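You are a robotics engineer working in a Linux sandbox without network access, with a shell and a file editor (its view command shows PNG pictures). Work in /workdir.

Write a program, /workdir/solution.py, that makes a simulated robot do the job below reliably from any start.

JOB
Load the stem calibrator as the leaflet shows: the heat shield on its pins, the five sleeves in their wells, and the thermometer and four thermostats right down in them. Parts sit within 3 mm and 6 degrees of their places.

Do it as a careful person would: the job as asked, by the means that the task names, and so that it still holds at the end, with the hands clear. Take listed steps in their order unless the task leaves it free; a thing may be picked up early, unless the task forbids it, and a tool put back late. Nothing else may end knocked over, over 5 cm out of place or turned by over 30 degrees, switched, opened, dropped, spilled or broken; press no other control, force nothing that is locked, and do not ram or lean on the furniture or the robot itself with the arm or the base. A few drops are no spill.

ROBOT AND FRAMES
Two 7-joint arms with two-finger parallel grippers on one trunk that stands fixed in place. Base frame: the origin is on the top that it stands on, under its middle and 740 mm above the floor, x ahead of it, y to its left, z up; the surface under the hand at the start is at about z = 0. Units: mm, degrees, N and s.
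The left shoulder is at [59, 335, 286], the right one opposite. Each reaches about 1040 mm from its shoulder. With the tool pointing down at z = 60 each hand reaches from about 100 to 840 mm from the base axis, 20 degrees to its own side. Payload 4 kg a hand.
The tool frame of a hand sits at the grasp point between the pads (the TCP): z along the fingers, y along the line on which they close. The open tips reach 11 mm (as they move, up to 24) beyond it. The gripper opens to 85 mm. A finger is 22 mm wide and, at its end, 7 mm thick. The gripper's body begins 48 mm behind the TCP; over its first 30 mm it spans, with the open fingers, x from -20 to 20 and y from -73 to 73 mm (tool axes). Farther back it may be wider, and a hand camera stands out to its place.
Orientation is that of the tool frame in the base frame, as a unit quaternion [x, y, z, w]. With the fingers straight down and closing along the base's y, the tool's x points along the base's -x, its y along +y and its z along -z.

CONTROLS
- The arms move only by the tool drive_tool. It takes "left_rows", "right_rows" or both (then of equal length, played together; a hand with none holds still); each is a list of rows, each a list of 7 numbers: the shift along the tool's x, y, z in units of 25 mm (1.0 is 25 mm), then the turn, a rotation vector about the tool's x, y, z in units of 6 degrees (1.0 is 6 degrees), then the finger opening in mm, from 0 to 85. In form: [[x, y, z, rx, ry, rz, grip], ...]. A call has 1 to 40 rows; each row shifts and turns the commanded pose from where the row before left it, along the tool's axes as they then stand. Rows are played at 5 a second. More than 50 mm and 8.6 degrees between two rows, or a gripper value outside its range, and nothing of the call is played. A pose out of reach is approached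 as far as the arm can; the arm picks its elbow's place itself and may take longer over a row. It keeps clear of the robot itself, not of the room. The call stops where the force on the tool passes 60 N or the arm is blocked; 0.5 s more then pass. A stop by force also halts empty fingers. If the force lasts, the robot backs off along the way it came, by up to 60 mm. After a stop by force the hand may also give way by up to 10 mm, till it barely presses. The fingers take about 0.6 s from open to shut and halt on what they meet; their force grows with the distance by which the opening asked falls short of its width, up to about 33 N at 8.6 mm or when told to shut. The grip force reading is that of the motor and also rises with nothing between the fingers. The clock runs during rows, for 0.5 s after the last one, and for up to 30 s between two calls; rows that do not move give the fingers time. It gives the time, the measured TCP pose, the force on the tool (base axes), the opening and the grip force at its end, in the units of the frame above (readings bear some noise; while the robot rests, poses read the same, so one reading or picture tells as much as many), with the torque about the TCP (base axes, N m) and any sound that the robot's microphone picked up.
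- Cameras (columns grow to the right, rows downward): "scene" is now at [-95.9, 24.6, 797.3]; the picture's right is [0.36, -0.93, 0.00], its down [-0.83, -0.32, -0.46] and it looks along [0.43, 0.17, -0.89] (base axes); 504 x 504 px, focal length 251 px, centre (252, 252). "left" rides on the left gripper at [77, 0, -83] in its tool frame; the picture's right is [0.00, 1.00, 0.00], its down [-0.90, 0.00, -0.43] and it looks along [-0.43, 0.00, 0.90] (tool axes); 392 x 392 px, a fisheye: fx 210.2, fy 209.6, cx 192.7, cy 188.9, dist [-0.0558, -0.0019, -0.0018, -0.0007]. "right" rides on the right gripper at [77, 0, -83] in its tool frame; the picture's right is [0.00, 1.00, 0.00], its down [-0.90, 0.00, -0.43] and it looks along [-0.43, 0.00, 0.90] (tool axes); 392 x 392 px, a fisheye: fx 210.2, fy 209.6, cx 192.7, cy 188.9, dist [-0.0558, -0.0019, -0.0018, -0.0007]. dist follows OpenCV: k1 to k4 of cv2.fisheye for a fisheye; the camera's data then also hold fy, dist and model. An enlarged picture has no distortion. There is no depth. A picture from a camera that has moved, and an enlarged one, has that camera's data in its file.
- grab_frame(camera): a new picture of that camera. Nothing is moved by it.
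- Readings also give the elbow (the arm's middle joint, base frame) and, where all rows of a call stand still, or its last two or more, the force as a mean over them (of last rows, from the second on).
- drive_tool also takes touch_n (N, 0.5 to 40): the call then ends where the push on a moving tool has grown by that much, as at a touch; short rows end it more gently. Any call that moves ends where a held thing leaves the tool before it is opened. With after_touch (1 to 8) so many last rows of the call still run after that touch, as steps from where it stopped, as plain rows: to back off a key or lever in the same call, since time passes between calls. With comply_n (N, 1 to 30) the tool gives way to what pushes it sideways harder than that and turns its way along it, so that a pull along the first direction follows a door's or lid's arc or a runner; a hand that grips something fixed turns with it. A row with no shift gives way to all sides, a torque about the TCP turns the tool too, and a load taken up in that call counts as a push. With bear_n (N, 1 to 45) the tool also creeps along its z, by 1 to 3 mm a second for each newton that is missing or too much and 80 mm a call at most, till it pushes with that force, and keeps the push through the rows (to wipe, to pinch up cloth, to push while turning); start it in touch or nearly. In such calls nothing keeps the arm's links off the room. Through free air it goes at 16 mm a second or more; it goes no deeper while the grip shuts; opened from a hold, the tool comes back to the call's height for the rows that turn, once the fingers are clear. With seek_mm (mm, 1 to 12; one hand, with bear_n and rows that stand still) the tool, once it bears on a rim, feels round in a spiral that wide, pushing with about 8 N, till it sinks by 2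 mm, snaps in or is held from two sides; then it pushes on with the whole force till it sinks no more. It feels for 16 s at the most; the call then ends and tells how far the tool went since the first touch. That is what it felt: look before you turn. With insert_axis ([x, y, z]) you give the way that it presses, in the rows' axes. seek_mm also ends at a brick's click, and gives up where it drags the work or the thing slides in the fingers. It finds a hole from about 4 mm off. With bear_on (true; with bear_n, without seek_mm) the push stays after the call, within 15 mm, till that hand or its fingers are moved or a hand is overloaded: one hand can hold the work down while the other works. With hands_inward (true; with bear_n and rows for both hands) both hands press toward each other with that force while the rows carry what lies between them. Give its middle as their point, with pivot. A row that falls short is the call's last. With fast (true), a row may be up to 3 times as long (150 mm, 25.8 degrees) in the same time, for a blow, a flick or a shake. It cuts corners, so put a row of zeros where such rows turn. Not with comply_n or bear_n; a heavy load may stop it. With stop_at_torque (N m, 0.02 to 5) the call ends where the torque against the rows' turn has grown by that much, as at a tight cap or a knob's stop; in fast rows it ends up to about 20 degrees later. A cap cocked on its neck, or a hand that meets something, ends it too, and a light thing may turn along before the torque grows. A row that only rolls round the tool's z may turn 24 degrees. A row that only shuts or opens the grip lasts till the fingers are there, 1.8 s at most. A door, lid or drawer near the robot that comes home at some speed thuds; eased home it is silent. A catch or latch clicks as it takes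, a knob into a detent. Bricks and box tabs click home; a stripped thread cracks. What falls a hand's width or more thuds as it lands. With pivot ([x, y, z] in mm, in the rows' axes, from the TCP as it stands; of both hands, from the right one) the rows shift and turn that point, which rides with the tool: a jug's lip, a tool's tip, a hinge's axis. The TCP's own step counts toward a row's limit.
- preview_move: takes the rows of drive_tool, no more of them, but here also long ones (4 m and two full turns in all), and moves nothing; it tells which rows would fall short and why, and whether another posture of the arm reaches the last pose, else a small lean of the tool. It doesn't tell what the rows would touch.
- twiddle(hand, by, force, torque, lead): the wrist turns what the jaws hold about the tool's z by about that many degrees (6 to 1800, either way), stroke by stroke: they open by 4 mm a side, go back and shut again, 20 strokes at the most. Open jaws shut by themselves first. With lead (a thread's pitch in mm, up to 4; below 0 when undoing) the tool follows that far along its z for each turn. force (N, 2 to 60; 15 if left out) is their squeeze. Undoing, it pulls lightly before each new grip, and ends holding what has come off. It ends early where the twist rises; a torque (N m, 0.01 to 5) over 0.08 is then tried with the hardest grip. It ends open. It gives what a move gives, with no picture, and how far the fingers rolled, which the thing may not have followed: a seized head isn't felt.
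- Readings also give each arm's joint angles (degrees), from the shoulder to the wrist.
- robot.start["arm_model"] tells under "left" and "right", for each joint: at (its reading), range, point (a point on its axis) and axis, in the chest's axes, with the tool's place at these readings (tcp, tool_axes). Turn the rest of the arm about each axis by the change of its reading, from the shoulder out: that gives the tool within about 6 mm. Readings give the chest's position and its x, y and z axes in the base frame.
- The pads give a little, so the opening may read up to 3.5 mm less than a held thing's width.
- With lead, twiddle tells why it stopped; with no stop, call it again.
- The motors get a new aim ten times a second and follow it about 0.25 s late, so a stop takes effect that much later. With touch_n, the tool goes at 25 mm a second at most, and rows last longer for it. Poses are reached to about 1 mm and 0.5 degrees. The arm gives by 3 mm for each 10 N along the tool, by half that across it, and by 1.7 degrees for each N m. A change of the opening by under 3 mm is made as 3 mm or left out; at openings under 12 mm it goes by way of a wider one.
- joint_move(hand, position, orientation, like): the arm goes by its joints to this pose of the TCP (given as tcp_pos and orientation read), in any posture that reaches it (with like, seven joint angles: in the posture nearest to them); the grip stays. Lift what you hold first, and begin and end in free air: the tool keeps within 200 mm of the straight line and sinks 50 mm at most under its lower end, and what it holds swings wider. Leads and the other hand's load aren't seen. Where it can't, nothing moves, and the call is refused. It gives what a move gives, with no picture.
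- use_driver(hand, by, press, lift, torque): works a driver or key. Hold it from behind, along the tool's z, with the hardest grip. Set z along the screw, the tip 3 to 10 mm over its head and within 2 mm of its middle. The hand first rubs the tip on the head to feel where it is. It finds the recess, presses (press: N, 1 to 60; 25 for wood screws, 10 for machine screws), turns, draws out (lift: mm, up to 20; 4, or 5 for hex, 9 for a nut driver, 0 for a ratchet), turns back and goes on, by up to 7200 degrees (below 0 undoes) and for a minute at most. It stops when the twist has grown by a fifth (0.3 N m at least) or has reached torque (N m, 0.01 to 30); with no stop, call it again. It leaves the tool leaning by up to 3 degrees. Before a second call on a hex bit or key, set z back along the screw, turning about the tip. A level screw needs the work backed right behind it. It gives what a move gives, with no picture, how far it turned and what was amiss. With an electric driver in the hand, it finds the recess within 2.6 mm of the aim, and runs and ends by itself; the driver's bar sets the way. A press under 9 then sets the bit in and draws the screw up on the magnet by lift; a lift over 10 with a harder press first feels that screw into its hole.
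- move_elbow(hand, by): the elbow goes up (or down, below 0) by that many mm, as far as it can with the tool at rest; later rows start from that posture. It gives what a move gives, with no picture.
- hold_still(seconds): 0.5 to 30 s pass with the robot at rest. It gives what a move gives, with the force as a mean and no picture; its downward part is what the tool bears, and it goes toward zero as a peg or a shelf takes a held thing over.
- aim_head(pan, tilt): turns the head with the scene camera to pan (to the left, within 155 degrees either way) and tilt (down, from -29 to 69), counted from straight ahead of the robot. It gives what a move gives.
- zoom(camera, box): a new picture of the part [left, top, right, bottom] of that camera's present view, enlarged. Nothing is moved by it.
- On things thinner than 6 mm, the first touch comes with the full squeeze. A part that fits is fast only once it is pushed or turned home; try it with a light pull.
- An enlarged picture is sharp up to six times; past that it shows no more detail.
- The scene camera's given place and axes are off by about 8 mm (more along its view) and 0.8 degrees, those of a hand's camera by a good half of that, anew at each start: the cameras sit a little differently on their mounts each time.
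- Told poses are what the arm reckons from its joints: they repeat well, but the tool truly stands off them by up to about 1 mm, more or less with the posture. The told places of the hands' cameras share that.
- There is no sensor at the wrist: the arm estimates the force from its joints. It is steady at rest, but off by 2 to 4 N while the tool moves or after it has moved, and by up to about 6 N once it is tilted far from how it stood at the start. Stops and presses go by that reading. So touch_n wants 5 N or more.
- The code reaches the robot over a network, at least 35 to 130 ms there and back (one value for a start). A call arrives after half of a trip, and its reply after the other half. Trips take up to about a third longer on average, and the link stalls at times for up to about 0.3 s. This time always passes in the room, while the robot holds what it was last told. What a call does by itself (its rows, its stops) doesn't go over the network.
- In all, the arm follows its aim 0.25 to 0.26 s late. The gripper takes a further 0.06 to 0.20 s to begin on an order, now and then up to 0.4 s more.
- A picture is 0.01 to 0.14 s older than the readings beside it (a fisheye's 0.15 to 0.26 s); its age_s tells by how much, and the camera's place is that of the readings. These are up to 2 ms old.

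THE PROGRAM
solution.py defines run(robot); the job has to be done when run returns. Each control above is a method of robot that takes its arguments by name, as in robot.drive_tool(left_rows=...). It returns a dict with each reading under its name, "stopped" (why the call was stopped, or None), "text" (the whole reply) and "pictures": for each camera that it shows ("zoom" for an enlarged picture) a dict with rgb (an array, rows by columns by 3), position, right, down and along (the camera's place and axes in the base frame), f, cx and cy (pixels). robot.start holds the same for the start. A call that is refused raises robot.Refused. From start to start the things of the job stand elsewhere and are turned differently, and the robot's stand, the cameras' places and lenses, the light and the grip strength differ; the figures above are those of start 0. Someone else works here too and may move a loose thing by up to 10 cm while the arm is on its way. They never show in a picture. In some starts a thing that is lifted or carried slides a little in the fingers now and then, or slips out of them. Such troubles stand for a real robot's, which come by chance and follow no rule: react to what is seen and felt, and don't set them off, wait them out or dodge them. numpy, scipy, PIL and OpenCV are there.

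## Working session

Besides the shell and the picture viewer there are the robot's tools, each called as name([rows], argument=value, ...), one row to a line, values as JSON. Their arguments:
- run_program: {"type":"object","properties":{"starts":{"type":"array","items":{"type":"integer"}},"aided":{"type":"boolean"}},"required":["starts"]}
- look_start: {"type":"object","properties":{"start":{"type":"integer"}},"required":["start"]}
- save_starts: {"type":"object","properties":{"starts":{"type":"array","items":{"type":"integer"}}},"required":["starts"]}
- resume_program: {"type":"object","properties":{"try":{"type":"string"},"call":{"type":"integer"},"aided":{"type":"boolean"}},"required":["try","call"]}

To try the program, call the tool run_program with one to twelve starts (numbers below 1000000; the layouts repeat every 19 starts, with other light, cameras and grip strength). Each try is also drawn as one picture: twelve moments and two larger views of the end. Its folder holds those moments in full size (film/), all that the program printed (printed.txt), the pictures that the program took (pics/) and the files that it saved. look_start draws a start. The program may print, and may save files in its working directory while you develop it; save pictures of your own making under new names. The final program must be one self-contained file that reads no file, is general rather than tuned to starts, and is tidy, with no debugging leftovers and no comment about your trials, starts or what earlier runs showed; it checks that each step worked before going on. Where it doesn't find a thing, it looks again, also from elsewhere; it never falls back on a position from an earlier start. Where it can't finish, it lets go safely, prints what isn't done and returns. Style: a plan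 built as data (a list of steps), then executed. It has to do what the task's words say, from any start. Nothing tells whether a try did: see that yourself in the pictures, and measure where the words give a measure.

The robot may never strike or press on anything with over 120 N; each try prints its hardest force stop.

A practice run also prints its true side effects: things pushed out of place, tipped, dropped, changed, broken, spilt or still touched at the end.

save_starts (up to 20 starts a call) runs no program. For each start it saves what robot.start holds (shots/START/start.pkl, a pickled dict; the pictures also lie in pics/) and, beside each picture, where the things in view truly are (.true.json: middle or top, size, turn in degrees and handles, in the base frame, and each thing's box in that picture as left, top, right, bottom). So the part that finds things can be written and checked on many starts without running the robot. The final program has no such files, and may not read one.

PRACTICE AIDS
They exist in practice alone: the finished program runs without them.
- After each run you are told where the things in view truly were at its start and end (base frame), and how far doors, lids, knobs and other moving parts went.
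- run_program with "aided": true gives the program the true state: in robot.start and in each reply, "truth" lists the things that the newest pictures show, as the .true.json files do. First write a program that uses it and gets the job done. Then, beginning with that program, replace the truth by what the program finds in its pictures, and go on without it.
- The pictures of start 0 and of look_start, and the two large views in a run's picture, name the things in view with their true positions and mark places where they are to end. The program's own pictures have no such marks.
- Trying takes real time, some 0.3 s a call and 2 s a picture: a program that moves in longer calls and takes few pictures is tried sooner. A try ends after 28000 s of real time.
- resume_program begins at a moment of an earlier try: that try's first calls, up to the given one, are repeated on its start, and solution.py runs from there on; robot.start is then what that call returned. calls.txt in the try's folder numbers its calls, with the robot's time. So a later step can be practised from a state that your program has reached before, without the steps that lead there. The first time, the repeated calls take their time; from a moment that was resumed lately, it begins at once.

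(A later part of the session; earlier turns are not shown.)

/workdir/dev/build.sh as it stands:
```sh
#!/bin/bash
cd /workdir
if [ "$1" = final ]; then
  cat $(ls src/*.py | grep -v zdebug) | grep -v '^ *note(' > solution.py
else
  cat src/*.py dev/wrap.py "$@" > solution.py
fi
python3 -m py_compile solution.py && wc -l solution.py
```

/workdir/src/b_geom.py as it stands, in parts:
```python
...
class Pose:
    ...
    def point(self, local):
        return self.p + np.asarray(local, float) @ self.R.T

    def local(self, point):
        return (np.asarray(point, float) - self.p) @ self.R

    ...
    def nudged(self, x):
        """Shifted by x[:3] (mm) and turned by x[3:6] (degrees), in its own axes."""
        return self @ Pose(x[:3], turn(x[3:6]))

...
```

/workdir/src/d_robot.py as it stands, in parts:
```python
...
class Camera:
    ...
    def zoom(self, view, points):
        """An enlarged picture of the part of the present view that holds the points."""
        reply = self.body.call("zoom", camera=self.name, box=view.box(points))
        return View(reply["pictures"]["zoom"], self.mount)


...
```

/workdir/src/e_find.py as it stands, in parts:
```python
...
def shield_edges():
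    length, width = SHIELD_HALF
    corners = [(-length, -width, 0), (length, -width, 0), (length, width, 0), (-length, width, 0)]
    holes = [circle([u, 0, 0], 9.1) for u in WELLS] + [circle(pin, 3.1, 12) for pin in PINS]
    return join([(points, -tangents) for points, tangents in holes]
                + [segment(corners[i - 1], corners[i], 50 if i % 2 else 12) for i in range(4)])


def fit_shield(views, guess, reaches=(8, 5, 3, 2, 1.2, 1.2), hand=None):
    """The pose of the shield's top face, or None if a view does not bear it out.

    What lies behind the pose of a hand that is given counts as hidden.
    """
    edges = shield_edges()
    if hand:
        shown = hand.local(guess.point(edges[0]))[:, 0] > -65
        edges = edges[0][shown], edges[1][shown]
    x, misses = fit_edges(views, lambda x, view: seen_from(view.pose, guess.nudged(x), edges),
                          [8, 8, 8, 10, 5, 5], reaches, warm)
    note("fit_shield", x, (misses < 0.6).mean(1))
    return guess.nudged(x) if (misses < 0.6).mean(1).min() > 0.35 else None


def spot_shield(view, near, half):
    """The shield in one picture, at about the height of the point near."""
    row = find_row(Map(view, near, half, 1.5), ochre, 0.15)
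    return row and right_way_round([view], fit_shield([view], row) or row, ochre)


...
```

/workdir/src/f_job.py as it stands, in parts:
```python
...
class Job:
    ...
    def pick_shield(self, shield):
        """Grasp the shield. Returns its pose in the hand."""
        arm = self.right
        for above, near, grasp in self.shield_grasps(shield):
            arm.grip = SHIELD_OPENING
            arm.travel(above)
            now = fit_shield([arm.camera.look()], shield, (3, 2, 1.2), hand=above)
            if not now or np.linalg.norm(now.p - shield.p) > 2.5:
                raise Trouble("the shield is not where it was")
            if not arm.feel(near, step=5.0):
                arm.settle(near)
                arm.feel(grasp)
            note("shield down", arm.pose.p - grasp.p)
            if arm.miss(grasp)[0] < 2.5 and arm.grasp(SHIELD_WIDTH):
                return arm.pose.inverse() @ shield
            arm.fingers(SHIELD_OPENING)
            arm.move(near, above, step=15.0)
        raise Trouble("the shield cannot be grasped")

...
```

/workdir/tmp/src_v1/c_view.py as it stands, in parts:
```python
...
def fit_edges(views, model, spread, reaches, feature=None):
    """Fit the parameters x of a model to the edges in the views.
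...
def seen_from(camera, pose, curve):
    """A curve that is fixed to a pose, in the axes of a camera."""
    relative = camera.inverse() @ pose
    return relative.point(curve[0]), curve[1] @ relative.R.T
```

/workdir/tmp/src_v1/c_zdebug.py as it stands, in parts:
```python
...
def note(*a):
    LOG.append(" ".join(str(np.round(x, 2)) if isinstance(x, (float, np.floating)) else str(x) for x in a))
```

```bash
cd /workdir && for d in $(ls -d runs/* | tail -4); do echo == $d; grep -v "^calib" $d/log.txt | cut -c1-200 | head -42 | grep -v "^fit_shield \[.*\] \[0.[89]"; done
```

```text
== runs/023_start15
shield at [186.68 163.08  17.68] [ -2.81 104.34 -62.32] [-0.24  0.05  4.73]
shield grasp 0 120 0.0
shield down [-0.43 -0.07  0.65]
held [-0.58 -0.41  0.72] [ 0.4   0.49 -0.23]
   est [186.65 162.52  30.26] true [([186.0, 164.0, 26.0], -130.0, 0)] 43.8 [-0.6, -4.0, 0.0]
held [-0.14 -0.04  0.18] [-0.26  0.    0.04]
   est [198.93 185.14  53.5 ] true [([198.0, 186.0, 49.0], -130.0, 0)] 44.3 [-0.2, -3.1, -3.5]
held [ 0.21  0.16 -0.01] [-0.19 -0.06  0.02]
   est [210.03 201.86  53.09] true [([209.0, 203.0, 48.0], -135.0, 1)] 43.8 [-2.7, -3.0, -2.8]
held [ 0.18 -0.17  0.13] [ 0.3   0.06 -0.19]
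   est [210.3  201.05 125.01] true [([210.0, 202.0, 120.0], -135.0, 1)] 43.7 [0.5, -2.4, -1.2]
fit_shield [  4.27  -2.7    2.92 -10.55  -1.04   1.55] [0.66]
held [ 4.27 -2.7   2.92] [-10.55  -1.04   1.55]
   est [267.22  92.95 127.64] true [([262.0, 93.0, 120.0], -135.0, 1)] 43.8 [-0.8, -2.6, -2.7]
fit_shield [-3.09  2.78 -2.23  9.85  0.17 -1.24] [0.74]
held [-3.09  2.78 -2.23] [ 9.85  0.17 -1.24]
   est [258.44  90.71  99.54] true [([256.0, 92.0, 95.0], -136.0, 11)] 44.2 [-1.2, -1.3, -0.9]
shield placed [ 0.46 -0.    0.8 ] [0.8, -0.2, 2.2]
fit_shield [ 0.08 -0.72 -0.35  2.52  0.26 -0.56] [0.79]
fit_shield [-0.17  0.01  0.38 -4.46 -0.09  0.  ] [0.7  0.77]
shield at [261.88  91.19  80.03] [-0.44  0.34  0.03] [-1.94  0.18 -0.03]
== runs/023_start17
shield at [230.21 221.69  16.92] [ 70.58 113.2  -63.08] [-0.59 -2.08 -6.68]
shield grasp 0 -120 0.0
fit_shield [-0.11 -0.09 -0.36  0.4   0.03  0.02] [0.59]
shield down [-0.7  -0.72 -0.19]
fit_shield [ 0.01  0.01 -0.23  0.81  0.25 -0.13] [0.53]
held [ 0.01  0.01 -0.23] [ 0.81  0.25 -0.13]
   est [229.47 220.22  27.81] true [([231.0, 221.0, 25.0], -142.0, 2)] 27.8 [1.1, 0.7, -2.9]
fit_shield [ 0.16  0.19 -0.81 -0.01  0.22 -0.03] [0.52]
held [ 0.16  0.19 -0.81] [-0.01  0.22 -0.03]
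   est [211.6  206.67  51.64] true [([213.0, 207.0, 49.0], -141.0, 3)] 28.3 [0.6, -0.6, -2.9]
fit_shield [ 0.11  0.15  0.15  0.16 -0.04  0.03] [0.5]
held [0.11 0.15 0.15] [ 0.16 -0.04  0.03]
   est [207.53 201.99  52.49] true [([209.0, 202.0, 49.0], -135.0, 1)] 28.2 [-1.1, -0.4, -2.5]
fit_shield [-0.18 -0.47 -1.   -0.26  0.29  0.  ] [0.48]
held [-0.18 -0.47 -1.  ] [-0.26  0.29  0.  ]
   est [207.16 201.25 124.51] true [([208.0, 202.0, 121.0], -135.0, 0)] 27.7 [-0.1, -0.9, -3.1]
fit_shield [-0.09  0.82  0.28 -0.25  0.11  0.12] [0.48]
held [-0.09  0.82  0.28] [-0.25  0.11  0.12]
   est [260.1   91.98 125.73] true [([261.0, 92.0, 122.0], -135.0, 0)] 27.4 [-1.1, -0.5, -3.9]
fit_shield [ 0.02 -0.4  -0.64  0.1   0.22 -0.  ] [0.53]
held [ 0.02 -0.4  -0.64] [ 0.1   0.22 -0.  ]
   est [260.67  91.23 101.06] true [([262.0, 92.0, 97.0], -135.0, 0)] 27.6 [-0.2, 1.2, -2.7]
shield placed [ 0.03 -0.15  1.16] [-1.2, -0.3, -1.0]
shield at [260.37  91.7   79.61] [-0.08  0.01 -0.39] [-1.55  0.45  0.01]
== runs/023_start18
shield at [158.33 196.1   14.12] [  0.96 146.97 -65.88] [ -0.34  -2.36 -18.72]
shield grasp -4 120 0.0
shield down [-0.01  0.51 -1.18]
held [-0.92  0.48  0.7 ] [-0.02  0.35  0.01]
   est [157.54 196.33  25.56] true [([159.0, 197.0, 21.0], -154.0, 3)] 37.0 [-0.3, 0.9, -1.2]
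held [-0.02 -0.49 -0.22] [-0.06 -0.24  0.1 ]
   est [183.11 198.32  48.  ] true [([184.0, 199.0, 44.0], -154.0, 3)] 36.5 [0.1, 0.6, -1.1]
held [ 0.27  0.38 -0.5 ] [ 0.01 -0.06 -0.  ]
   est [208.45 202.12  47.7 ] true [([209.0, 203.0, 43.0], -135.0, 1)] 37.0 [-1.1, 0.8, 0.5]
fit_shield [ 2.97  1.62  5.46  2.59  2.82 -1.03] [0.62]
held [2.97 1.62 5.46] [ 2.59  2.82 -1.03]
   est [209.67 204.46 129.67] true [([209.0, 202.0, 120.0], -135.0, 1)] 36.6 [0.3, 0.9, -0.5]
fit_shield [-2.99 -2.18 -5.71 -2.17 -3.04  0.98] [0.77]
held [-2.99 -2.18 -5.71] [-2.17 -3.04  0.98]
   est [261.11  87.76 119.34] true [([262.0, 89.0, 115.0], -134.0, 4)] 37.3 [0.0, 1.8, -0.1]
fit_shield [ 0.07  0.28 -0.65 -0.52 -0.11  0.09] [0.79]
held [ 0.07  0.28 -0.65] [-0.52 -0.11  0.09]
   est [261.47  91.43 101.3 ] true [([262.0, 92.0, 97.0], -135.0, 1)] 36.7 [-0.3, 1.3, -0.1]
shield placed [-0.23  0.19  2.75] [-1.0, 0.5, 1.8]
fit_shield [-0.32 -0.3  -0.86  0.01  0.57 -0.57] [0.76]
fit_shield [ 0.03  0.12  0.45 -1.44 -0.14  0.07] [0.75 0.8 ]
shield at [261.85  91.53  79.58] [ 0.42 -0.18 -0.42] [-1.44  0.44  0.1 ]
== runs/023_start9
shield at [209.8  200.1   18.15] [ 39.77 113.7  -61.85] [-0.2  -0.07 -1.95]
shield grasp 0 -120 0.0
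fit_shield [ 0.22  0.04 -0.42  0.07  0.14  0.02] [0.6]
shield down [-0.12 -0.54 -0.51]
fit_shield [-0.12 -0.01 -0.08 -0.04  0.12  0.43] [0.52]
held [-0.12 -0.01 -0.08] [-0.04  0.12  0.43]
   est [209.09 199.96  29.59] true [([209.0, 201.0, 26.0], -136.0, 0)] 34.0 [0.5, 0.6, -2.0]
fit_shield [ 0.1  -0.01  0.16  0.22 -0.05  0.02] [0.48]
held [ 0.1  -0.01  0.16] [ 0.22 -0.05  0.02]
   est [208.13 201.31  53.27] true [([208.0, 202.0, 49.0], -136.0, 0)] 33.4 [1.4, 1.2, -1.7]
fit_shield [ 0.23  0.09 -0.33 -0.11  0.05  0.01] [0.49]
held [ 0.23  0.09 -0.33] [-0.11  0.05  0.01]
   est [208.01 201.    52.82] true [([208.0, 202.0, 49.0], -135.0, 0)] 33.8 [0.7, 1.1, -2.0]
fit_shield [-0.28 -0.06  0.06  0.13  0.09 -0.01] [0.46]
held [-0.28 -0.06  0.06] [ 0.13  0.09 -0.01]
   est [208.36 200.55 124.37] true [([208.0, 201.0, 120.0], -135.0, 0)] 33.8 [-0.1, 1.6, -1.1]
fit_shield [ 0.07  0.06  0.62 -1.24 -0.46 -0.05] [0.39]
held [0.07 0.06 0.62] [-1.24 -0.46 -0.05]
   est [261.88  91.32 124.82] true [([262.0, 92.0, 121.0], -135.0, 0)] 34.0 [0.4, 1.3, -0.1]
fit_shield [ 0.36 -0.26 -0.36  0.93  0.21 -0.07] [0.5]
held [ 0.36 -0.26 -0.36] [ 0.93  0.21 -0.07]
   est [262.02  90.79 101.06] true [([262.0, 91.0, 97.0], -135.0, 1)] 34.0 [0.9, 0.9, -2.0]
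shield placed [ 0.2  -0.31  0.49] [-0.3, 0.1, -0.6]
shield at [262.37  91.47  79.83] [ 0.19 -0.31 -0.17] [ 0.33  0.14 -0.03]
```

```bash
cd /workdir && cat > dev/ed.py <<'E'
def sub(f,a,b):
    f='/workdir/src/'+f
    s=open(f).read(); assert s.count(a)==1,(f,a,s.count(a)); open(f,'w').write(s.replace(a,b))
def between(f,a,b,new):
    f='/workdir/src/'+f
    s=open(f).read(); i=s.index(a); j=s.index(b,i); open(f,'w').write(s[:i]+new+s[j:])
E
python3 - <<'E'
exec(open('dev/ed.py').read())
between('e_find.py','def fit_shield(','def spot_shield','''def fit_shield(views, guess, hand=None):
    """The pose of the shield's top face, or None if a view does not bear it out.

    With the pose of a hand that is close over it, only the stretch that this hand sees counts.
    """
    edges = shield_edges()
    if hand:
        shown = np.abs(hand.local(guess.point(edges[0]))[:, 0] - 30) < 95
        edges = edges[0][shown], edges[1][shown]

    def fit(spread, reaches):
        x, misses = fit_edges(views, lambda x, view: seen_from(view.pose, guess.nudged(x), edges),
                              spread, reaches, warm)
        note("   fit_shield", x, (misses < 0.6).mean(1))
        return guess.nudged(x), (misses < 0.6).mean(1).min()

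    close, close_quality = fit([2, 2, 2, 1.5, 1.5, 1.5], (2.5, 1.8, 1.2, 1.2))
    wide, wide_quality = fit([8, 8, 8, 10, 5, 5], (8, 5, 3, 2, 1.2, 1.2))
    if max(close_quality, wide_quality) < 0.4:
        return None
    return wide if wide_quality > close_quality + 0.03 else close


''')
sub('f_job.py','shield, (3, 2, 1.2), hand=above)','shield, hand=above)')
E
dev/build.sh
```

```text
1103 solution.py
```

run_program(starts=[21,22,25,26,27,30,31,32,33,35,38,39])

```text
start 21: the program ran to its end; ended at 436 s after 289 calls; force stops 0; side effects: none; picture: runs/024_start21/film.png
truly, at the start (base frame, mm): heat shield middle [186.0, 218.0, 11.0], turned -147.0 degrees; green well sleeve middle [426.0, 244.0, 41.0], turned -135.0 degrees; white well sleeve middle [506.0, 323.0, 41.0], turned -135.0 degrees; red well sleeve middle [466.0, 284.0, 41.0], turned -135.0 degrees; black well sleeve middle [452.0, 337.0, 41.0], turned -135.0 degrees; purple well sleeve middle [412.0, 298.0, 41.0], turned -135.0 degrees; reference thermometer middle [30.0, -152.0, 53.0], turned -135.0 degrees; orange stem thermostat middle [70.0, -112.0, 57.0], turned -135.0 degrees; yellow stem thermostat middle [16.0, -98.0, 57.0], turned -135.0 degrees; blue stem thermostat middle [56.0, -59.0, 57.0], turned -135.0 degrees; green stem thermostat middle [110.0, -73.0, 57.0], turned -135.0 degrees; calibrator leaflet middle [519.0, 5.0, 133.0], turned -127.0 degrees
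truly, at the end (base frame, mm): heat shield middle [262.0, 93.0, 76.0], turned -135.0 degrees; green well sleeve middle [301.0, 132.0, 57.0], turned -136.0 degrees; white well sleeve middle [341.0, 171.0, 57.0], turned -134.0 degrees; red well sleeve middle [222.0, 53.0, 57.0], turned -140.0 degrees; black well sleeve middle [261.0, 92.0, 57.0], turned -135.0 degrees; purple well sleeve middle [182.0, 13.0, 57.0], turned -136.0 degrees; reference thermometer middle [262.0, 92.0, 70.0], turned -135.0 degrees; orange stem thermostat middle [342.0, 171.0, 74.0], turned -135.0 degrees; yellow stem thermostat middle [222.0, 53.0, 74.0], turned -135.0 degrees; blue stem thermostat middle [301.0, 132.0, 74.0], turned -135.0 degrees; green stem thermostat middle [182.0, 14.0, 74.0], turned -135.0 degrees
The calibrator is loaded.

start 22: the program ran to its end; ended at 534 s after 337 calls; force stops 0; side effects: none; picture: runs/024_start22/film.png
truly, at the start (base frame, mm): heat shield middle [140.0, 165.0, 11.0], turned -117.0 degrees; green well sleeve middle [426.0, 244.0, 41.0], turned -135.0 degrees; white well sleeve middle [506.0, 323.0, 41.0], turned -135.0 degrees; red well sleeve middle [466.0, 284.0, 41.0], turned -135.0 degrees; black well sleeve middle [452.0, 337.0, 41.0], turned -135.0 degrees; purple well sleeve middle [412.0, 298.0, 41.0], turned -135.0 degrees; reference thermometer middle [30.0, -152.0, 53.0], turned -135.0 degrees; orange stem thermostat middle [70.0, -112.0, 57.0], turned -135.0 degrees; yellow stem thermostat middle [16.0, -98.0, 57.0], turned -135.0 degrees; blue stem thermostat middle [56.0, -59.0, 57.0], turned -135.0 degrees; green stem thermostat middle [110.0, -73.0, 57.0], turned -135.0 degrees; calibrator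 leaflet middle [487.0, -25.0, 133.0], turned -154.0 degrees
truly, at the end (base frame, mm): heat shield middle [261.0, 92.0, 76.0], turned -135.0 degrees; green well sleeve middle [302.0, 132.0, 57.0], turned -134.0 degrees; white well sleeve middle [341.0, 171.0, 57.0], turned -135.0 degrees; red well sleeve middle [223.0, 52.0, 57.0], turned -134.0 degrees; black well sleeve middle [262.0, 91.0, 57.0], turned -134.0 degrees; purple well sleeve middle [182.0, 13.0, 57.0], turned -135.0 degrees; reference thermometer middle [262.0, 91.0, 70.0], turned -142.0 degrees; orange stem thermostat middle [341.0, 171.0, 74.0], turned -135.0 degrees; yellow stem thermostat middle [222.0, 52.0, 74.0], turned -135.0 degrees; blue stem thermostat middle [302.0, 132.0, 74.0], turned -128.0 degrees; green stem thermostat middle [183.0, 13.0, 74.0], turned -135.0 degrees
will look again: the right arm was stopped: stopped in row 4 (right hand): the held thing left the tool; the commanded pose is now the measured one
will look again: the right arm was stopped: stopped in row 5 (right hand): the held thing left the tool; the commanded pose is now the measured one
will look again: the left arm was stopped: stopped in row 4 (left hand): the held thing left the tool; the commanded pose is now the measured one
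The calibrator is loaded.

start 25: the program ran to its end; ended at 475 s after 315 calls; force stops 0; side effects: none; picture: runs/024_start25/film.png
truly, at the start (base frame, mm): heat shield middle [139.0, 154.0, 12.0], turned -135.0 degrees; green well sleeve middle [426.0, 244.0, 41.0], turned -135.0 degrees; white well sleeve middle [506.0, 323.0, 41.0], turned -135.0 degrees; red well sleeve middle [466.0, 284.0, 41.0], turned -135.0 degrees; black well sleeve middle [452.0, 337.0, 41.0], turned -135.0 degrees; purple well sleeve middle [412.0, 298.0, 41.0], turned -135.0 degrees; reference thermometer middle [30.0, -152.0, 53.0], turned -135.0 degrees; orange stem thermostat middle [70.0, -112.0, 57.0], turned -135.0 degrees; yellow stem thermostat middle [16.0, -98.0, 57.0], turned -135.0 degrees; blue stem thermostat middle [56.0, -59.0, 57.0], turned -135.0 degrees; green stem thermostat middle [110.0, -73.0, 57.0], turned -135.0 degrees; calibrator leaflet middle [491.0, -41.0, 133.0], turned -153.0 degrees
truly, at the end (base frame, mm): heat shield middle [262.0, 92.0, 76.0], turned -135.0 degrees; green well sleeve middle [301.0, 131.0, 57.0], turned -134.0 degrees; white well sleeve middle [341.0, 171.0, 57.0], turned -135.0 degrees; red well sleeve middle [222.0, 53.0, 57.0], turned -136.0 degrees; black well sleeve middle [261.0, 92.0, 57.0], turned -134.0 degrees; purple well sleeve middle [183.0, 13.0, 57.0], turned -124.0 degrees; reference thermometer middle [261.0, 92.0, 70.0], turned -135.0 degrees; orange stem thermostat middle [342.0, 171.0, 74.0], turned -135.0 degrees; yellow stem thermostat middle [222.0, 53.0, 74.0], turned -135.0 degrees; blue stem thermostat middle [301.0, 131.0, 74.0], turned -135.0 degrees; green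 stem thermostat middle [183.0, 14.0, 74.0], turned -142.0 degrees
will look again: the right arm was stopped: stopped in row 5 (right hand): the held thing left the tool; the commanded pose is now the measured one
will look again: the right arm was stopped: stopped in row 6 (right hand): the held thing left the tool; the commanded pose is now the measured one
will look again: the left arm was stopped: stopped in row 5 (left hand): the held thing left the tool; the commanded pose is now the measured one
The calibrator is loaded.

start 26: the program ran to its end; ended at 459 s after 295 calls; force stops 0; side effects: none; picture: runs/024_start26/film.png
truly, at the start (base frame, mm): heat shield middle [132.0, 165.0, 10.0], turned -138.0 degrees; green well sleeve middle [426.0, 244.0, 41.0], turned -135.0 degrees; white well sleeve middle [506.0, 323.0, 41.0], turned -135.0 degrees; red well sleeve middle [466.0, 284.0, 41.0], turned -135.0 degrees; black well sleeve middle [452.0, 337.0, 41.0], turned -135.0 degrees; purple well sleeve middle [412.0, 298.0, 41.0], turned -135.0 degrees; reference thermometer middle [30.0, -152.0, 53.0], turned -135.0 degrees; orange stem thermostat middle [70.0, -112.0, 57.0], turned -135.0 degrees; yellow stem thermostat middle [16.0, -98.0, 57.0], turned -135.0 degrees; blue stem thermostat middle [56.0, -59.0, 57.0], turned -135.0 degrees; green stem thermostat middle [110.0, -73.0, 57.0], turned -135.0 degrees; calibrator leaflet middle [482.0, -28.0, 133.0], turned -141.0 degrees
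truly, at the end (base frame, mm): heat shield middle [262.0, 92.0, 76.0], turned -135.0 degrees; green well sleeve middle [302.0, 131.0, 57.0], turned -141.0 degrees; white well sleeve middle [342.0, 171.0, 57.0], turned -146.0 degrees; red well sleeve middle [222.0, 53.0, 57.0], turned -135.0 degrees; black well sleeve middle [262.0, 91.0, 57.0], turned -135.0 degrees; purple well sleeve middle [182.0, 13.0, 57.0], turned -141.0 degrees; reference thermometer middle [262.0, 91.0, 70.0], turned -135.0 degrees; orange stem thermostat middle [342.0, 171.0, 74.0], turned -135.0 degrees; yellow stem thermostat middle [222.0, 53.0, 74.0], turned -135.0 degrees; blue stem thermostat middle [302.0, 131.0, 74.0], turned -135.0 degrees; green stem thermostat middle [183.0, 14.0, 74.0], turned -135.0 degrees
will look again: the right arm was stopped: stopped in row 4 (right hand): the held thing left the tool; the commanded pose is now the measured one
The calibrator is loaded.

start 27: the program ran to its end; ended at 443 s after 278 calls; force stops 0; side effects: none; picture: runs/024_start27/film.png
truly, at the start (base frame, mm): heat shield middle [145.0, 159.0, 12.0], turned -135.0 degrees; green well sleeve middle [426.0, 244.0, 41.0], turned -135.0 degrees; white well sleeve middle [506.0, 323.0, 41.0], turned -135.0 degrees; red well sleeve middle [466.0, 284.0, 41.0], turned -135.0 degrees; black well sleeve middle [452.0, 337.0, 41.0], turned -135.0 degrees; purple well sleeve middle [412.0, 298.0, 41.0], turned -135.0 degrees; reference thermometer middle [30.0, -152.0, 53.0], turned -135.0 degrees; orange stem thermostat middle [70.0, -112.0, 57.0], turned -135.0 degrees; yellow stem thermostat middle [16.0, -98.0, 57.0], turned -135.0 degrees;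 blue stem thermostat middle [56.0, -59.0, 57.0], turned -135.0 degrees; green stem thermostat middle [110.0, -73.0, 57.0], turned -135.0 degrees; calibrator leaflet middle [474.0, 39.0, 133.0], turned -126.0 degrees
truly, at the end (base frame, mm): heat shield middle [262.0, 92.0, 76.0], turned -135.0 degrees; green well sleeve middle [301.0, 131.0, 57.0], turned -134.0 degrees; white well sleeve middle [341.0, 171.0, 57.0], turned -130.0 degrees; red well sleeve middle [222.0, 53.0, 57.0], turned -135.0 degrees; black well sleeve middle [261.0, 92.0, 57.0], turned -135.0 degrees; purple well sleeve middle [182.0, 13.0, 57.0], turned -136.0 degrees; reference thermometer middle [262.0, 92.0, 70.0], turned -135.0 degrees; orange stem thermostat middle [342.0, 171.0, 74.0], turned -135.0 degrees; yellow stem thermostat middle [222.0, 53.0, 74.0], turned -135.0 degrees; blue stem thermostat middle [301.0, 131.0, 74.0], turned -135.0 degrees; green stem thermostat middle [182.0, 14.0, 74.0], turned -135.0 degrees
The calibrator is loaded.

start 30: the program ran to its end; ended at 437 s after 290 calls; force stops 0; side effects: none; picture: runs/024_start30/film.png
truly, at the start (base frame, mm): heat shield middle [199.0, 219.0, 12.0], turned -144.0 degrees; green well sleeve middle [426.0, 244.0, 41.0], turned -135.0 degrees; white well sleeve middle [506.0, 323.0, 41.0], turned -135.0 degrees; red well sleeve middle [466.0, 284.0, 41.0], turned -135.0 degrees; black well sleeve middle [452.0, 337.0, 41.0], turned -135.0 degrees; purple well sleeve middle [412.0, 298.0, 41.0], turned -135.0 degrees; reference thermometer middle [30.0, -152.0, 53.0], turned -135.0 degrees; orange stem thermostat middle [70.0, -112.0, 57.0], turned -135.0 degrees; yellow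 stem thermostat middle [16.0, -98.0, 57.0], turned -135.0 degrees; blue stem thermostat middle [56.0, -59.0, 57.0], turned -135.0 degrees; green stem thermostat middle [110.0, -73.0, 57.0], turned -135.0 degrees; calibrator leaflet middle [465.0, 16.0, 133.0], turned -134.0 degrees
truly, at the end (base frame, mm): heat shield middle [262.0, 92.0, 76.0], turned -135.0 degrees; green well sleeve middle [301.0, 132.0, 57.0], turned -130.0 degrees; white well sleeve middle [341.0, 172.0, 57.0], turned -136.0 degrees; red well sleeve middle [222.0, 53.0, 57.0], turned -140.0 degrees; black well sleeve middle [262.0, 92.0, 57.0], turned -137.0 degrees; purple well sleeve middle [183.0, 13.0, 57.0], turned -129.0 degrees; reference thermometer middle [262.0, 92.0, 70.0], turned -135.0 degrees; orange stem thermostat middle [341.0, 172.0, 74.0], turned -135.0 degrees; yellow stem thermostat middle [222.0, 53.0, 74.0], turned -140.0 degrees; blue stem thermostat middle [301.0, 132.0, 74.0], turned -135.0 degrees; green stem thermostat middle [183.0, 13.0, 74.0], turned -135.0 degrees
will look again: the left arm was stopped: stopped in row 5 (left hand): the held thing left the tool; the commanded pose is now the measured one
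will look again: the left arm was stopped: stopped in row 5 (left hand): the held thing left the tool; the commanded pose is now the measured one
The calibrator is loaded.

start 31: the program ran to its end; ended at 424 s after 273 calls; force stops 0; side effects: none; picture: runs/024_start31/film.png
truly, at the start (base frame, mm): heat shield middle [204.0, 213.0, 12.0], turned -150.0 degrees; green well sleeve middle [426.0, 244.0, 41.0], turned -135.0 degrees; white well sleeve middle [506.0, 323.0, 41.0], turned -135.0 degrees; red well sleeve middle [466.0, 284.0, 41.0], turned -135.0 degrees; black well sleeve middle [452.0, 337.0, 41.0], turned -135.0 degrees; purple well sleeve middle [412.0, 298.0, 41.0], turned -135.0 degrees; reference thermometer middle [30.0, -152.0, 53.0], turned -135.0 degrees; orange stem thermostat middle [70.0, -112.0, 57.0], turned -135.0 degrees; yellow stem thermostat middle [16.0, -98.0, 57.0], turned -135.0 degrees; blue stem thermostat middle [56.0, -59.0, 57.0], turned -135.0 degrees; green stem thermostat middle [110.0, -73.0, 57.0], turned -135.0 degrees; calibrator leaflet middle [459.0, -78.0, 133.0], turned -130.0 degrees
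truly, at the end (base frame, mm): heat shield middle [262.0, 92.0, 76.0], turned -135.0 degrees; green well sleeve middle [301.0, 132.0, 57.0], turned -134.0 degrees; white well sleeve middle [341.0, 172.0, 57.0], turned -137.0 degrees; red well sleeve middle [223.0, 52.0, 57.0], turned -133.0 degrees; black well sleeve middle [262.0, 92.0, 57.0], turned -134.0 degrees; purple well sleeve middle [182.0, 13.0, 57.0], turned -138.0 degrees; reference thermometer middle [262.0, 92.0, 70.0], turned -135.0 degrees; orange stem thermostat middle [340.0, 172.0, 74.0], turned -135.0 degrees; yellow stem thermostat middle [223.0, 52.0, 74.0], turned -135.0 degrees; blue stem thermostat middle [301.0, 132.0, 74.0], turned -135.0 degrees; green stem thermostat middle [182.0, 14.0, 74.0], turned -134.0 degrees; calibrator leaflet middle [459.0, -78.0, 133.0], turned -130.0 degrees
The calibrator is loaded.

start 32: the program ran to its end; ended at 422 s after 276 calls; force stops 0; side effects: none; picture: runs/024_start32/film.png
truly, at the start (base frame, mm): heat shield middle [147.0, 152.0, 14.0], turned -127.0 degrees; green well sleeve middle [426.0, 244.0, 41.0], turned -135.0 degrees; white well sleeve middle [506.0, 323.0, 41.0], turned -135.0 degrees; red well sleeve middle [466.0, 284.0, 41.0], turned -135.0 degrees; black well sleeve middle [452.0, 337.0, 41.0], turned -135.0 degrees; purple well sleeve middle [412.0, 298.0, 41.0], turned -135.0 degrees; reference thermometer middle [30.0, -152.0, 53.0], turned -135.0 degrees; orange stem thermostat middle [70.0, -112.0, 57.0], turned -135.0 degrees; yellow stem thermostat middle [16.0, -98.0, 57.0], turned -135.0 degrees; blue stem thermostat middle [56.0, -59.0, 57.0], turned -135.0 degrees; green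 stem thermostat middle [110.0, -73.0, 57.0], turned -135.0 degrees; calibrator leaflet middle [491.0, 25.0, 133.0], turned -125.0 degrees
truly, at the end (base frame, mm): heat shield middle [262.0, 92.0, 76.0], turned -135.0 degrees; green well sleeve middle [302.0, 131.0, 57.0], turned -135.0 degrees; white well sleeve middle [341.0, 171.0, 57.0], turned -134.0 degrees; red well sleeve middle [222.0, 53.0, 57.0], turned -135.0 degrees; black well sleeve middle [261.0, 92.0, 57.0], turned -135.0 degrees; purple well sleeve middle [183.0, 13.0, 57.0], turned -135.0 degrees; reference thermometer middle [261.0, 92.0, 70.0], turned -135.0 degrees; orange stem thermostat middle [342.0, 171.0, 74.0], turned -135.0 degrees; yellow stem thermostat middle [222.0, 53.0, 74.0], turned -135.0 degrees; blue stem thermostat middle [302.0, 131.0, 74.0], turned -135.0 degrees; green stem thermostat middle [183.0, 13.0, 74.0], turned -135.0 degrees
The calibrator is loaded.

start 33: the program ran to its end; ended at 422 s after 269 calls; force stops 0; side effects: none; picture: runs/024_start33/film.png
truly, at the start (base frame, mm): heat shield middle [202.0, 218.0, 12.0], turned -157.0 degrees; green well sleeve middle [426.0, 244.0, 41.0], turned -135.0 degrees; white well sleeve middle [506.0, 323.0, 41.0], turned -135.0 degrees; red well sleeve middle [466.0, 284.0, 41.0], turned -135.0 degrees; black well sleeve middle [452.0, 337.0, 41.0], turned -135.0 degrees; purple well sleeve middle [412.0, 298.0, 41.0], turned -135.0 degrees; reference thermometer middle [30.0, -152.0, 53.0], turned -135.0 degrees; orange stem thermostat middle [70.0, -112.0, 57.0], turned -135.0 degrees; yellow stem thermostat middle [16.0, -98.0, 57.0], turned -135.0 degrees; blue stem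 thermostat middle [56.0, -59.0, 57.0], turned -135.0 degrees; green stem thermostat middle [110.0, -73.0, 57.0], turned -135.0 degrees; calibrator leaflet middle [429.0, -81.0, 133.0], turned -123.0 degrees
truly, at the end (base frame, mm): heat shield middle [262.0, 92.0, 76.0], turned -135.0 degrees; green well sleeve middle [301.0, 132.0, 57.0], turned -135.0 degrees; white well sleeve middle [341.0, 172.0, 57.0], turned -134.0 degrees; red well sleeve middle [222.0, 53.0, 57.0], turned -145.0 degrees; black well sleeve middle [262.0, 91.0, 57.0], turned -130.0 degrees; purple well sleeve middle [182.0, 13.0, 57.0], turned -128.0 degrees; reference thermometer middle [262.0, 91.0, 70.0], turned -134.0 degrees; orange stem thermostat middle [341.0, 172.0, 74.0], turned -135.0 degrees; yellow stem thermostat middle [222.0, 53.0, 74.0], turned -135.0 degrees; blue stem thermostat middle [301.0, 132.0, 74.0], turned -128.0 degrees; green stem thermostat middle [182.0, 13.0, 74.0], turned -135.0 degrees; calibrator leaflet middle [429.0, -81.0, 133.0], turned -123.0 degrees
The calibrator is loaded.

start 35: the program ran to its end; ended at 438 s after 276 calls; force stops 0; side effects: none; picture: runs/024_start35/film.png
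truly, at the start (base frame, mm): heat shield middle [203.0, 211.0, 12.0], turned -149.0 degrees; green well sleeve middle [426.0, 244.0, 41.0], turned -135.0 degrees; white well sleeve middle [506.0, 323.0, 41.0], turned -135.0 degrees; red well sleeve middle [466.0, 284.0, 41.0], turned -135.0 degrees; black well sleeve middle [452.0, 337.0, 41.0], turned -135.0 degrees; purple well sleeve middle [412.0, 298.0, 41.0], turned -135.0 degrees; reference thermometer middle [30.0, -152.0, 53.0], turned -135.0 degrees; orange stem thermostat middle [70.0, -112.0, 57.0], turned -135.0 degrees; yellow stem thermostat middle [16.0, -98.0, 57.0], turned -135.0 degrees; blue stem thermostat middle [56.0, -59.0, 57.0], turned -135.0 degrees; green stem thermostat middle [110.0, -73.0, 57.0], turned -135.0 degrees; calibrator leaflet middle [466.0, -93.0, 133.0], turned -126.0 degrees
truly, at the end (base frame, mm): heat shield middle [262.0, 92.0, 76.0], turned -135.0 degrees; green well sleeve middle [301.0, 131.0, 57.0], turned -135.0 degrees; white well sleeve middle [341.0, 172.0, 57.0], turned -135.0 degrees; red well sleeve middle [222.0, 52.0, 57.0], turned -133.0 degrees; black well sleeve middle [261.0, 92.0, 57.0], turned -135.0 degrees; purple well sleeve middle [183.0, 13.0, 57.0], turned -135.0 degrees; reference thermometer middle [261.0, 92.0, 70.0], turned -135.0 degrees; orange stem thermostat middle [341.0, 172.0, 74.0], turned -135.0 degrees; yellow stem thermostat middle [223.0, 52.0, 74.0], turned -135.0 degrees; blue stem thermostat middle [301.0, 131.0, 74.0], turned -135.0 degrees; green stem thermostat middle [183.0, 13.0, 74.0], turned -135.0 degrees; calibrator leaflet middle [466.0, -93.0, 133.0], turned -126.0 degrees
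The calibrator is loaded.

start 38: the program ran to its end; ended at 415 s after 277 calls; force stops 0; side effects: none; picture: runs/024_start38/film.png
truly, at the start (base frame, mm): heat shield middle [179.0, 147.0, 14.0], turned -131.0 degrees; green well sleeve middle [462.0, 279.0, 41.0], turned -135.0 degrees; white well sleeve middle [541.0, 359.0, 41.0], turned -135.0 degrees; red well sleeve middle [501.0, 319.0, 41.0], turned -135.0 degrees; black well sleeve middle [487.0, 373.0, 41.0], turned -135.0 degrees; purple well sleeve middle [448.0, 333.0, 41.0], turned -135.0 degrees; reference thermometer middle [66.0, -117.0, 53.0], turned -135.0 degrees; orange stem thermostat middle [105.0, -77.0, 57.0], turned -135.0 degrees; yellow stem thermostat middle [52.0, -63.0, 57.0], turned -135.0 degrees; blue stem thermostat middle [91.0, -23.0, 57.0], turned -135.0 degrees; green stem thermostat middle [145.0, -37.0, 57.0], turned -135.0 degrees; calibrator leaflet middle [504.0, -33.0, 133.0], turned -131.0 degrees
truly, at the end (base frame, mm): heat shield middle [297.0, 128.0, 76.0], turned -135.0 degrees; green well sleeve middle [336.0, 167.0, 57.0], turned -135.0 degrees; white well sleeve middle [377.0, 207.0, 57.0], turned -134.0 degrees; red well sleeve middle [258.0, 88.0, 57.0], turned -134.0 degrees; black well sleeve middle [297.0, 127.0, 57.0], turned -135.0 degrees; purple well sleeve middle [218.0, 48.0, 57.0], turned -135.0 degrees; reference thermometer middle [297.0, 127.0, 70.0], turned -134.0 degrees; orange stem thermostat middle [377.0, 207.0, 74.0], turned -135.0 degrees; yellow stem thermostat middle [258.0, 88.0, 74.0], turned -135.0 degrees; blue stem thermostat middle [337.0, 167.0, 74.0], turned -135.0 degrees;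 green stem thermostat middle [218.0, 48.0, 74.0], turned -135.0 degrees
The calibrator is loaded.

start 39: the program ran to its end; ended at 415 s after 276 calls; force stops 0; side effects: none; picture: runs/024_start39/film.png
truly, at the start (base frame, mm): heat shield middle [158.0, 147.0, 14.0], turned -133.0 degrees; green well sleeve middle [426.0, 244.0, 41.0], turned -135.0 degrees; white well sleeve middle [506.0, 323.0, 41.0], turned -135.0 degrees; red well sleeve middle [466.0, 284.0, 41.0], turned -135.0 degrees; black well sleeve middle [452.0, 337.0, 41.0], turned -135.0 degrees; purple well sleeve middle [412.0, 298.0, 41.0], turned -135.0 degrees; reference thermometer middle [30.0, -152.0, 53.0], turned -135.0 degrees; orange stem thermostat middle [70.0, -112.0, 57.0], turned -135.0 degrees; yellow stem thermostat middle [16.0, -98.0, 57.0], turned -135.0 degrees; blue stem thermostat middle [56.0, -59.0, 57.0], turned -135.0 degrees; green stem thermostat middle [110.0, -73.0, 57.0], turned -135.0 degrees; calibrator leaflet middle [423.0, -88.0, 133.0], turned -118.0 degrees
truly, at the end (base frame, mm): heat shield middle [262.0, 92.0, 76.0], turned -135.0 degrees; green well sleeve middle [301.0, 131.0, 57.0], turned -135.0 degrees; white well sleeve middle [341.0, 171.0, 57.0], turned -135.0 degrees; red well sleeve middle [223.0, 52.0, 57.0], turned -134.0 degrees; black well sleeve middle [262.0, 92.0, 57.0], turned -135.0 degrees; purple well sleeve middle [183.0, 13.0, 57.0], turned -135.0 degrees; reference thermometer middle [262.0, 92.0, 70.0], turned -135.0 degrees; orange stem thermostat middle [341.0, 171.0, 74.0], turned -135.0 degrees; yellow stem thermostat middle [223.0, 52.0, 74.0], turned -135.0 degrees; blue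 stem thermostat middle [301.0, 131.0, 74.0], turned -135.0 degrees; green stem thermostat middle [183.0, 13.0, 74.0], turned -135.0 degrees; calibrator leaflet middle [423.0, -88.0, 133.0], turned -118.0 degrees
The calibrator is loaded.
```

```bash
cd /workdir && for d in runs/024_*; do echo == $d; grep -E "TROUBLE|SOUGHT|NOT SEEN|AGAIN|shield grasp|^rack|shield placed" $d/log.txt | cut -c1-170 | grep -v "^rack 5"| sed 's/the held thing.*one//'; done; cat > dev/stats.py <<'E'
import glob,re,sys,numpy as np
np.set_printoptions(suppress=True,precision=2,linewidth=200)
L=[l for f in glob.glob(sys.argv[1]+'/log.txt') for l in open(f)]
def vec(l,i): return np.array(re.findall(r'\[([^\]]*)\]',l)[i].replace(',',' ').split(),float)
def last(l): return float(l.split()[-1])
pc=lambda a: np.percentile(a,[0,5,50,95,100],axis=0).T
c=[l for l in L if l.startswith('calibrate')]; print('calib q',pc([float(l.split()[-2]) for l in c]))
print('standing q',pc([last(l) for l in L if l.startswith('standing')]))
h=[l for l in L if l.startswith('in hand')]; print('hand q',pc([last(l) for l in h])); print('hand shift',pc([vec(l,0) for l in h]));print('hand turn',pc([vec(l,1) for l in h]))
print('down',pc([float(l.split()[1]) for l in L if l.startswith('down')]))
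s=[L[i+1] for i,l in enumerate(L[:-1]) if l.startswith('down') and L[i+1].startswith('standing')]; print('seated off',pc([np.linalg.norm(vec(l,0)) for l in s]))
a=[l for l in L if l.startswith('shield at') and np.linalg.norm(vec(l,1))<6]; print('shield seated',pc([vec(l,1) for l in a]),pc([vec(l,2) for l in a]),sep='\n')
print('held',pc([vec(l,0) for l in L if l.startswith('held')]),pc([vec(l,1) for l in L if l.startswith('held')]),sep='\n')
i=[l for l in L if l.startswith('inspect')]; print('inspect none',sum('array' not in l for l in i),len(i),pc([np.linalg.norm(np.array(re.search(r'array\(\[([^\]]*)',l).group(1).split(','),float)) for l in i if 'array' in l]))
E
python3 dev/stats.py 'runs/024_*'
```

```text
== runs/024_start21
shield grasp 0 60 2.21
shield placed [-0.08 -0.22  0.32] [1.4, 0.1, -0.3]
== runs/024_start22
shield grasp 0 60 1.68
TROUBLE the right arm was stopped: stopped in row 4 (right hand):  [303.8 134.7 117.8]
shield grasp 0 0 1.77
TROUBLE the right arm was stopped: stopped in row 5 (right hand):  [293.7 136.3 138.8]
shield grasp 0 0 2.0
shield placed [ 0.38 -0.42  0.24] [0.0, 0.9, 0.8]
SOUGHT -0.67 time: 265.8
TROUBLE the left arm was stopped: stopped in row 4 (left hand):  [108.5 -72.3 155.2]
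== runs/024_start25
shield grasp 0 0 1.87
TROUBLE the right arm was stopped: stopped in row 5 (right hand):  [155.4 171.8  66. ]
shield grasp 0 0 2.11
TROUBLE the right arm was stopped: stopped in row 6 (right hand):  [207.2 201.8  66.3]
shield grasp 0 -30 1.82
shield placed [ 0.36 -0.49  0.21] [-1.1, 1.2, 0.3]
TROUBLE the left arm was stopped: stopped in row 5 (left hand):  [411.3 297.4 140.5]
== runs/024_start26
shield grasp 0 0 0.0
TROUBLE the right arm was stopped: stopped in row 4 (right hand):  [195.3 196.   65.3]
shield grasp 0 0 0.05
shield placed [0.31 0.02 0.  ] [-1.9, -0.9, -1.6]
== runs/024_start27
shield grasp 0 0 1.69
shield placed [ 0.33 -0.46  0.58] [-1.4, -2.0, 0.3]
SOUGHT -0.55 time: 242.9
== runs/024_start30
shield grasp 0 0 0.0
shield placed [-0.11 -0.15 -0.04] [0.2, 0.0, 1.7]
TROUBLE the left arm was stopped: stopped in row 5 (left hand):  [426.1 244.  141.1]
TROUBLE the left arm was stopped: stopped in row 5 (left hand):  [426.  243.8 135.2]
== runs/024_start31
shield grasp 0 0 0.0
shield placed [ 0.05 -0.34  0.06] [0.3, -1.6, 1.2]
== runs/024_start32
shield grasp 0 0 0.0
shield placed [ 0.15 -0.17  0.04] [-0.1, 0.3, 0.3]
== runs/024_start33
shield grasp 0 0 0.0
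shield placed [ 0.31 -0.63 -0.18] [-1.1, 1.6, 2.3]
== runs/024_start35
shield grasp 0 0 0.0
shield placed [0.06 0.05 0.33] [0.4, 1.7, -0.6]
SOUGHT -0.17 time: 246.1
== runs/024_start38
shield grasp -7 60 0.68
shield placed [ 0.07 -0.37  5.68] [0.8, -1.4, 0.6]
== runs/024_start39
shield grasp 0 0 0.0
shield placed [ 0.21 -0.37  0.04] [-0.4, 0.1, 2.8]
calib q [0.94 0.96 0.98 1.   1.  ]
standing q [0.54 0.63 0.91 1.   1.  ]
hand q [0.73 0.77 0.87 0.94 0.98]
hand shift [[-1.2  -0.78 -0.08  0.44  1.09]
 [-2.21 -1.33 -0.27  0.85  1.75]
 [-2.37 -0.72 -0.15  0.53  0.85]]
hand turn [[-1.38 -0.42 -0.01  0.67  1.67]
 [-1.28 -0.93  0.4   0.95  1.12]
 [ 0.    0.   -0.    0.    0.  ]]
down [-0.97 -0.69 -0.03  0.49  4.36]
seated off [0.04 0.17 0.48 0.95 1.2 ]
shield seated
[[ 0.02  0.08  0.32  0.55  0.61]
 [-0.29 -0.28  0.01  0.47  0.58]
 [-0.53 -0.47 -0.3   0.    0.07]]
[[-3.37 -2.2  -0.02  0.65  0.67]
 [-0.05  0.09  0.28  0.44  0.46]
 [-0.22 -0.18  0.06  0.24  0.26]]
held
[[-1.79 -0.53 -0.02  0.35  0.63]
 [-0.72 -0.51 -0.01  0.79  1.44]
 [-0.48 -0.38  0.04  0.44  1.08]]
[[-0.44 -0.29 -0.02  0.38  0.63]
 [-0.36 -0.18  0.    0.27  0.57]
 [-0.17 -0.1   0.01  0.19  0.83]]
inspect none 0 60 [0.   0.7  1.5  3.22 4.61]
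```

```bash
cd /workdir && grep -E "in hand|^down" runs/024_start33/log.txt; python3 - <<'E'
import cv2,glob,json,numpy as np
fs=[f for f in sorted(glob.glob('runs/024_start33/pics/*zoom.png')) if cv2.imread(f).shape[0]==392]
print(len(fs))
ims=[cv2.imread(f) for f in fs[15:21]]
cv2.imwrite('tmp/a.png',np.vstack([np.hstack(ims[:3]),np.hstack(ims[3:6])]))
E
```

```text
in hand white sleeve [ 0.05 -0.66 -0.37] [-0.08  1.12  0.  ] 0.77
down -0.56 [0.9, 1.4, -0.7]
in hand green sleeve [ 0.16 -0.56 -0.2 ] [-0.14  1.02 -0.  ] 0.86
down -0.2 [-0.8, 0.7, -0.4]
in hand black sleeve [-0.29 -1.27  0.19] [0.36 0.85 0.  ] 0.9
down 0.29 [-1.9, -0.4, 0.3]
in hand red sleeve [ 0.37 -0.45 -2.37] [ 0.28  0.84 -0.  ] 0.82
down 0.14 [-0.3, 0.1, 0.9]
in hand purple sleeve [ 0.05 -0.91 -0.86] [0.09 0.97 0.  ] 0.85
down -0.36 [-0.6, 0.1, -0.6]
in hand orange thermostat [-0.05 -0.22  0.48] [ 0.33 -0.04  0.  ] 0.78
down 0.17 [-0.6, 0.7, 0.7]
in hand blue thermostat [-0.68  0.19 -0.03] [-0.17 -0.89  0.  ] 0.92
down -0.01 [-0.1, 1.1, -0.2]
in hand reference thermometer [ 0.02 -0.72 -0.24] [ 0.6  -1.17  0.  ] 0.82
down -0.54 [-0.4, 0.5, -0.4]
in hand yellow thermostat [0.44 0.45 0.47] [0.22 0.15 0.  ] 0.93
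down -0.13 [0.3, -1.3, -0.1]
in hand green thermostat [-0.25 -0.49 -0.21] [-0.19 -0.44 -0.  ] 0.92
down -0.81 [-0.5, -0.3, -0.1]
30
```

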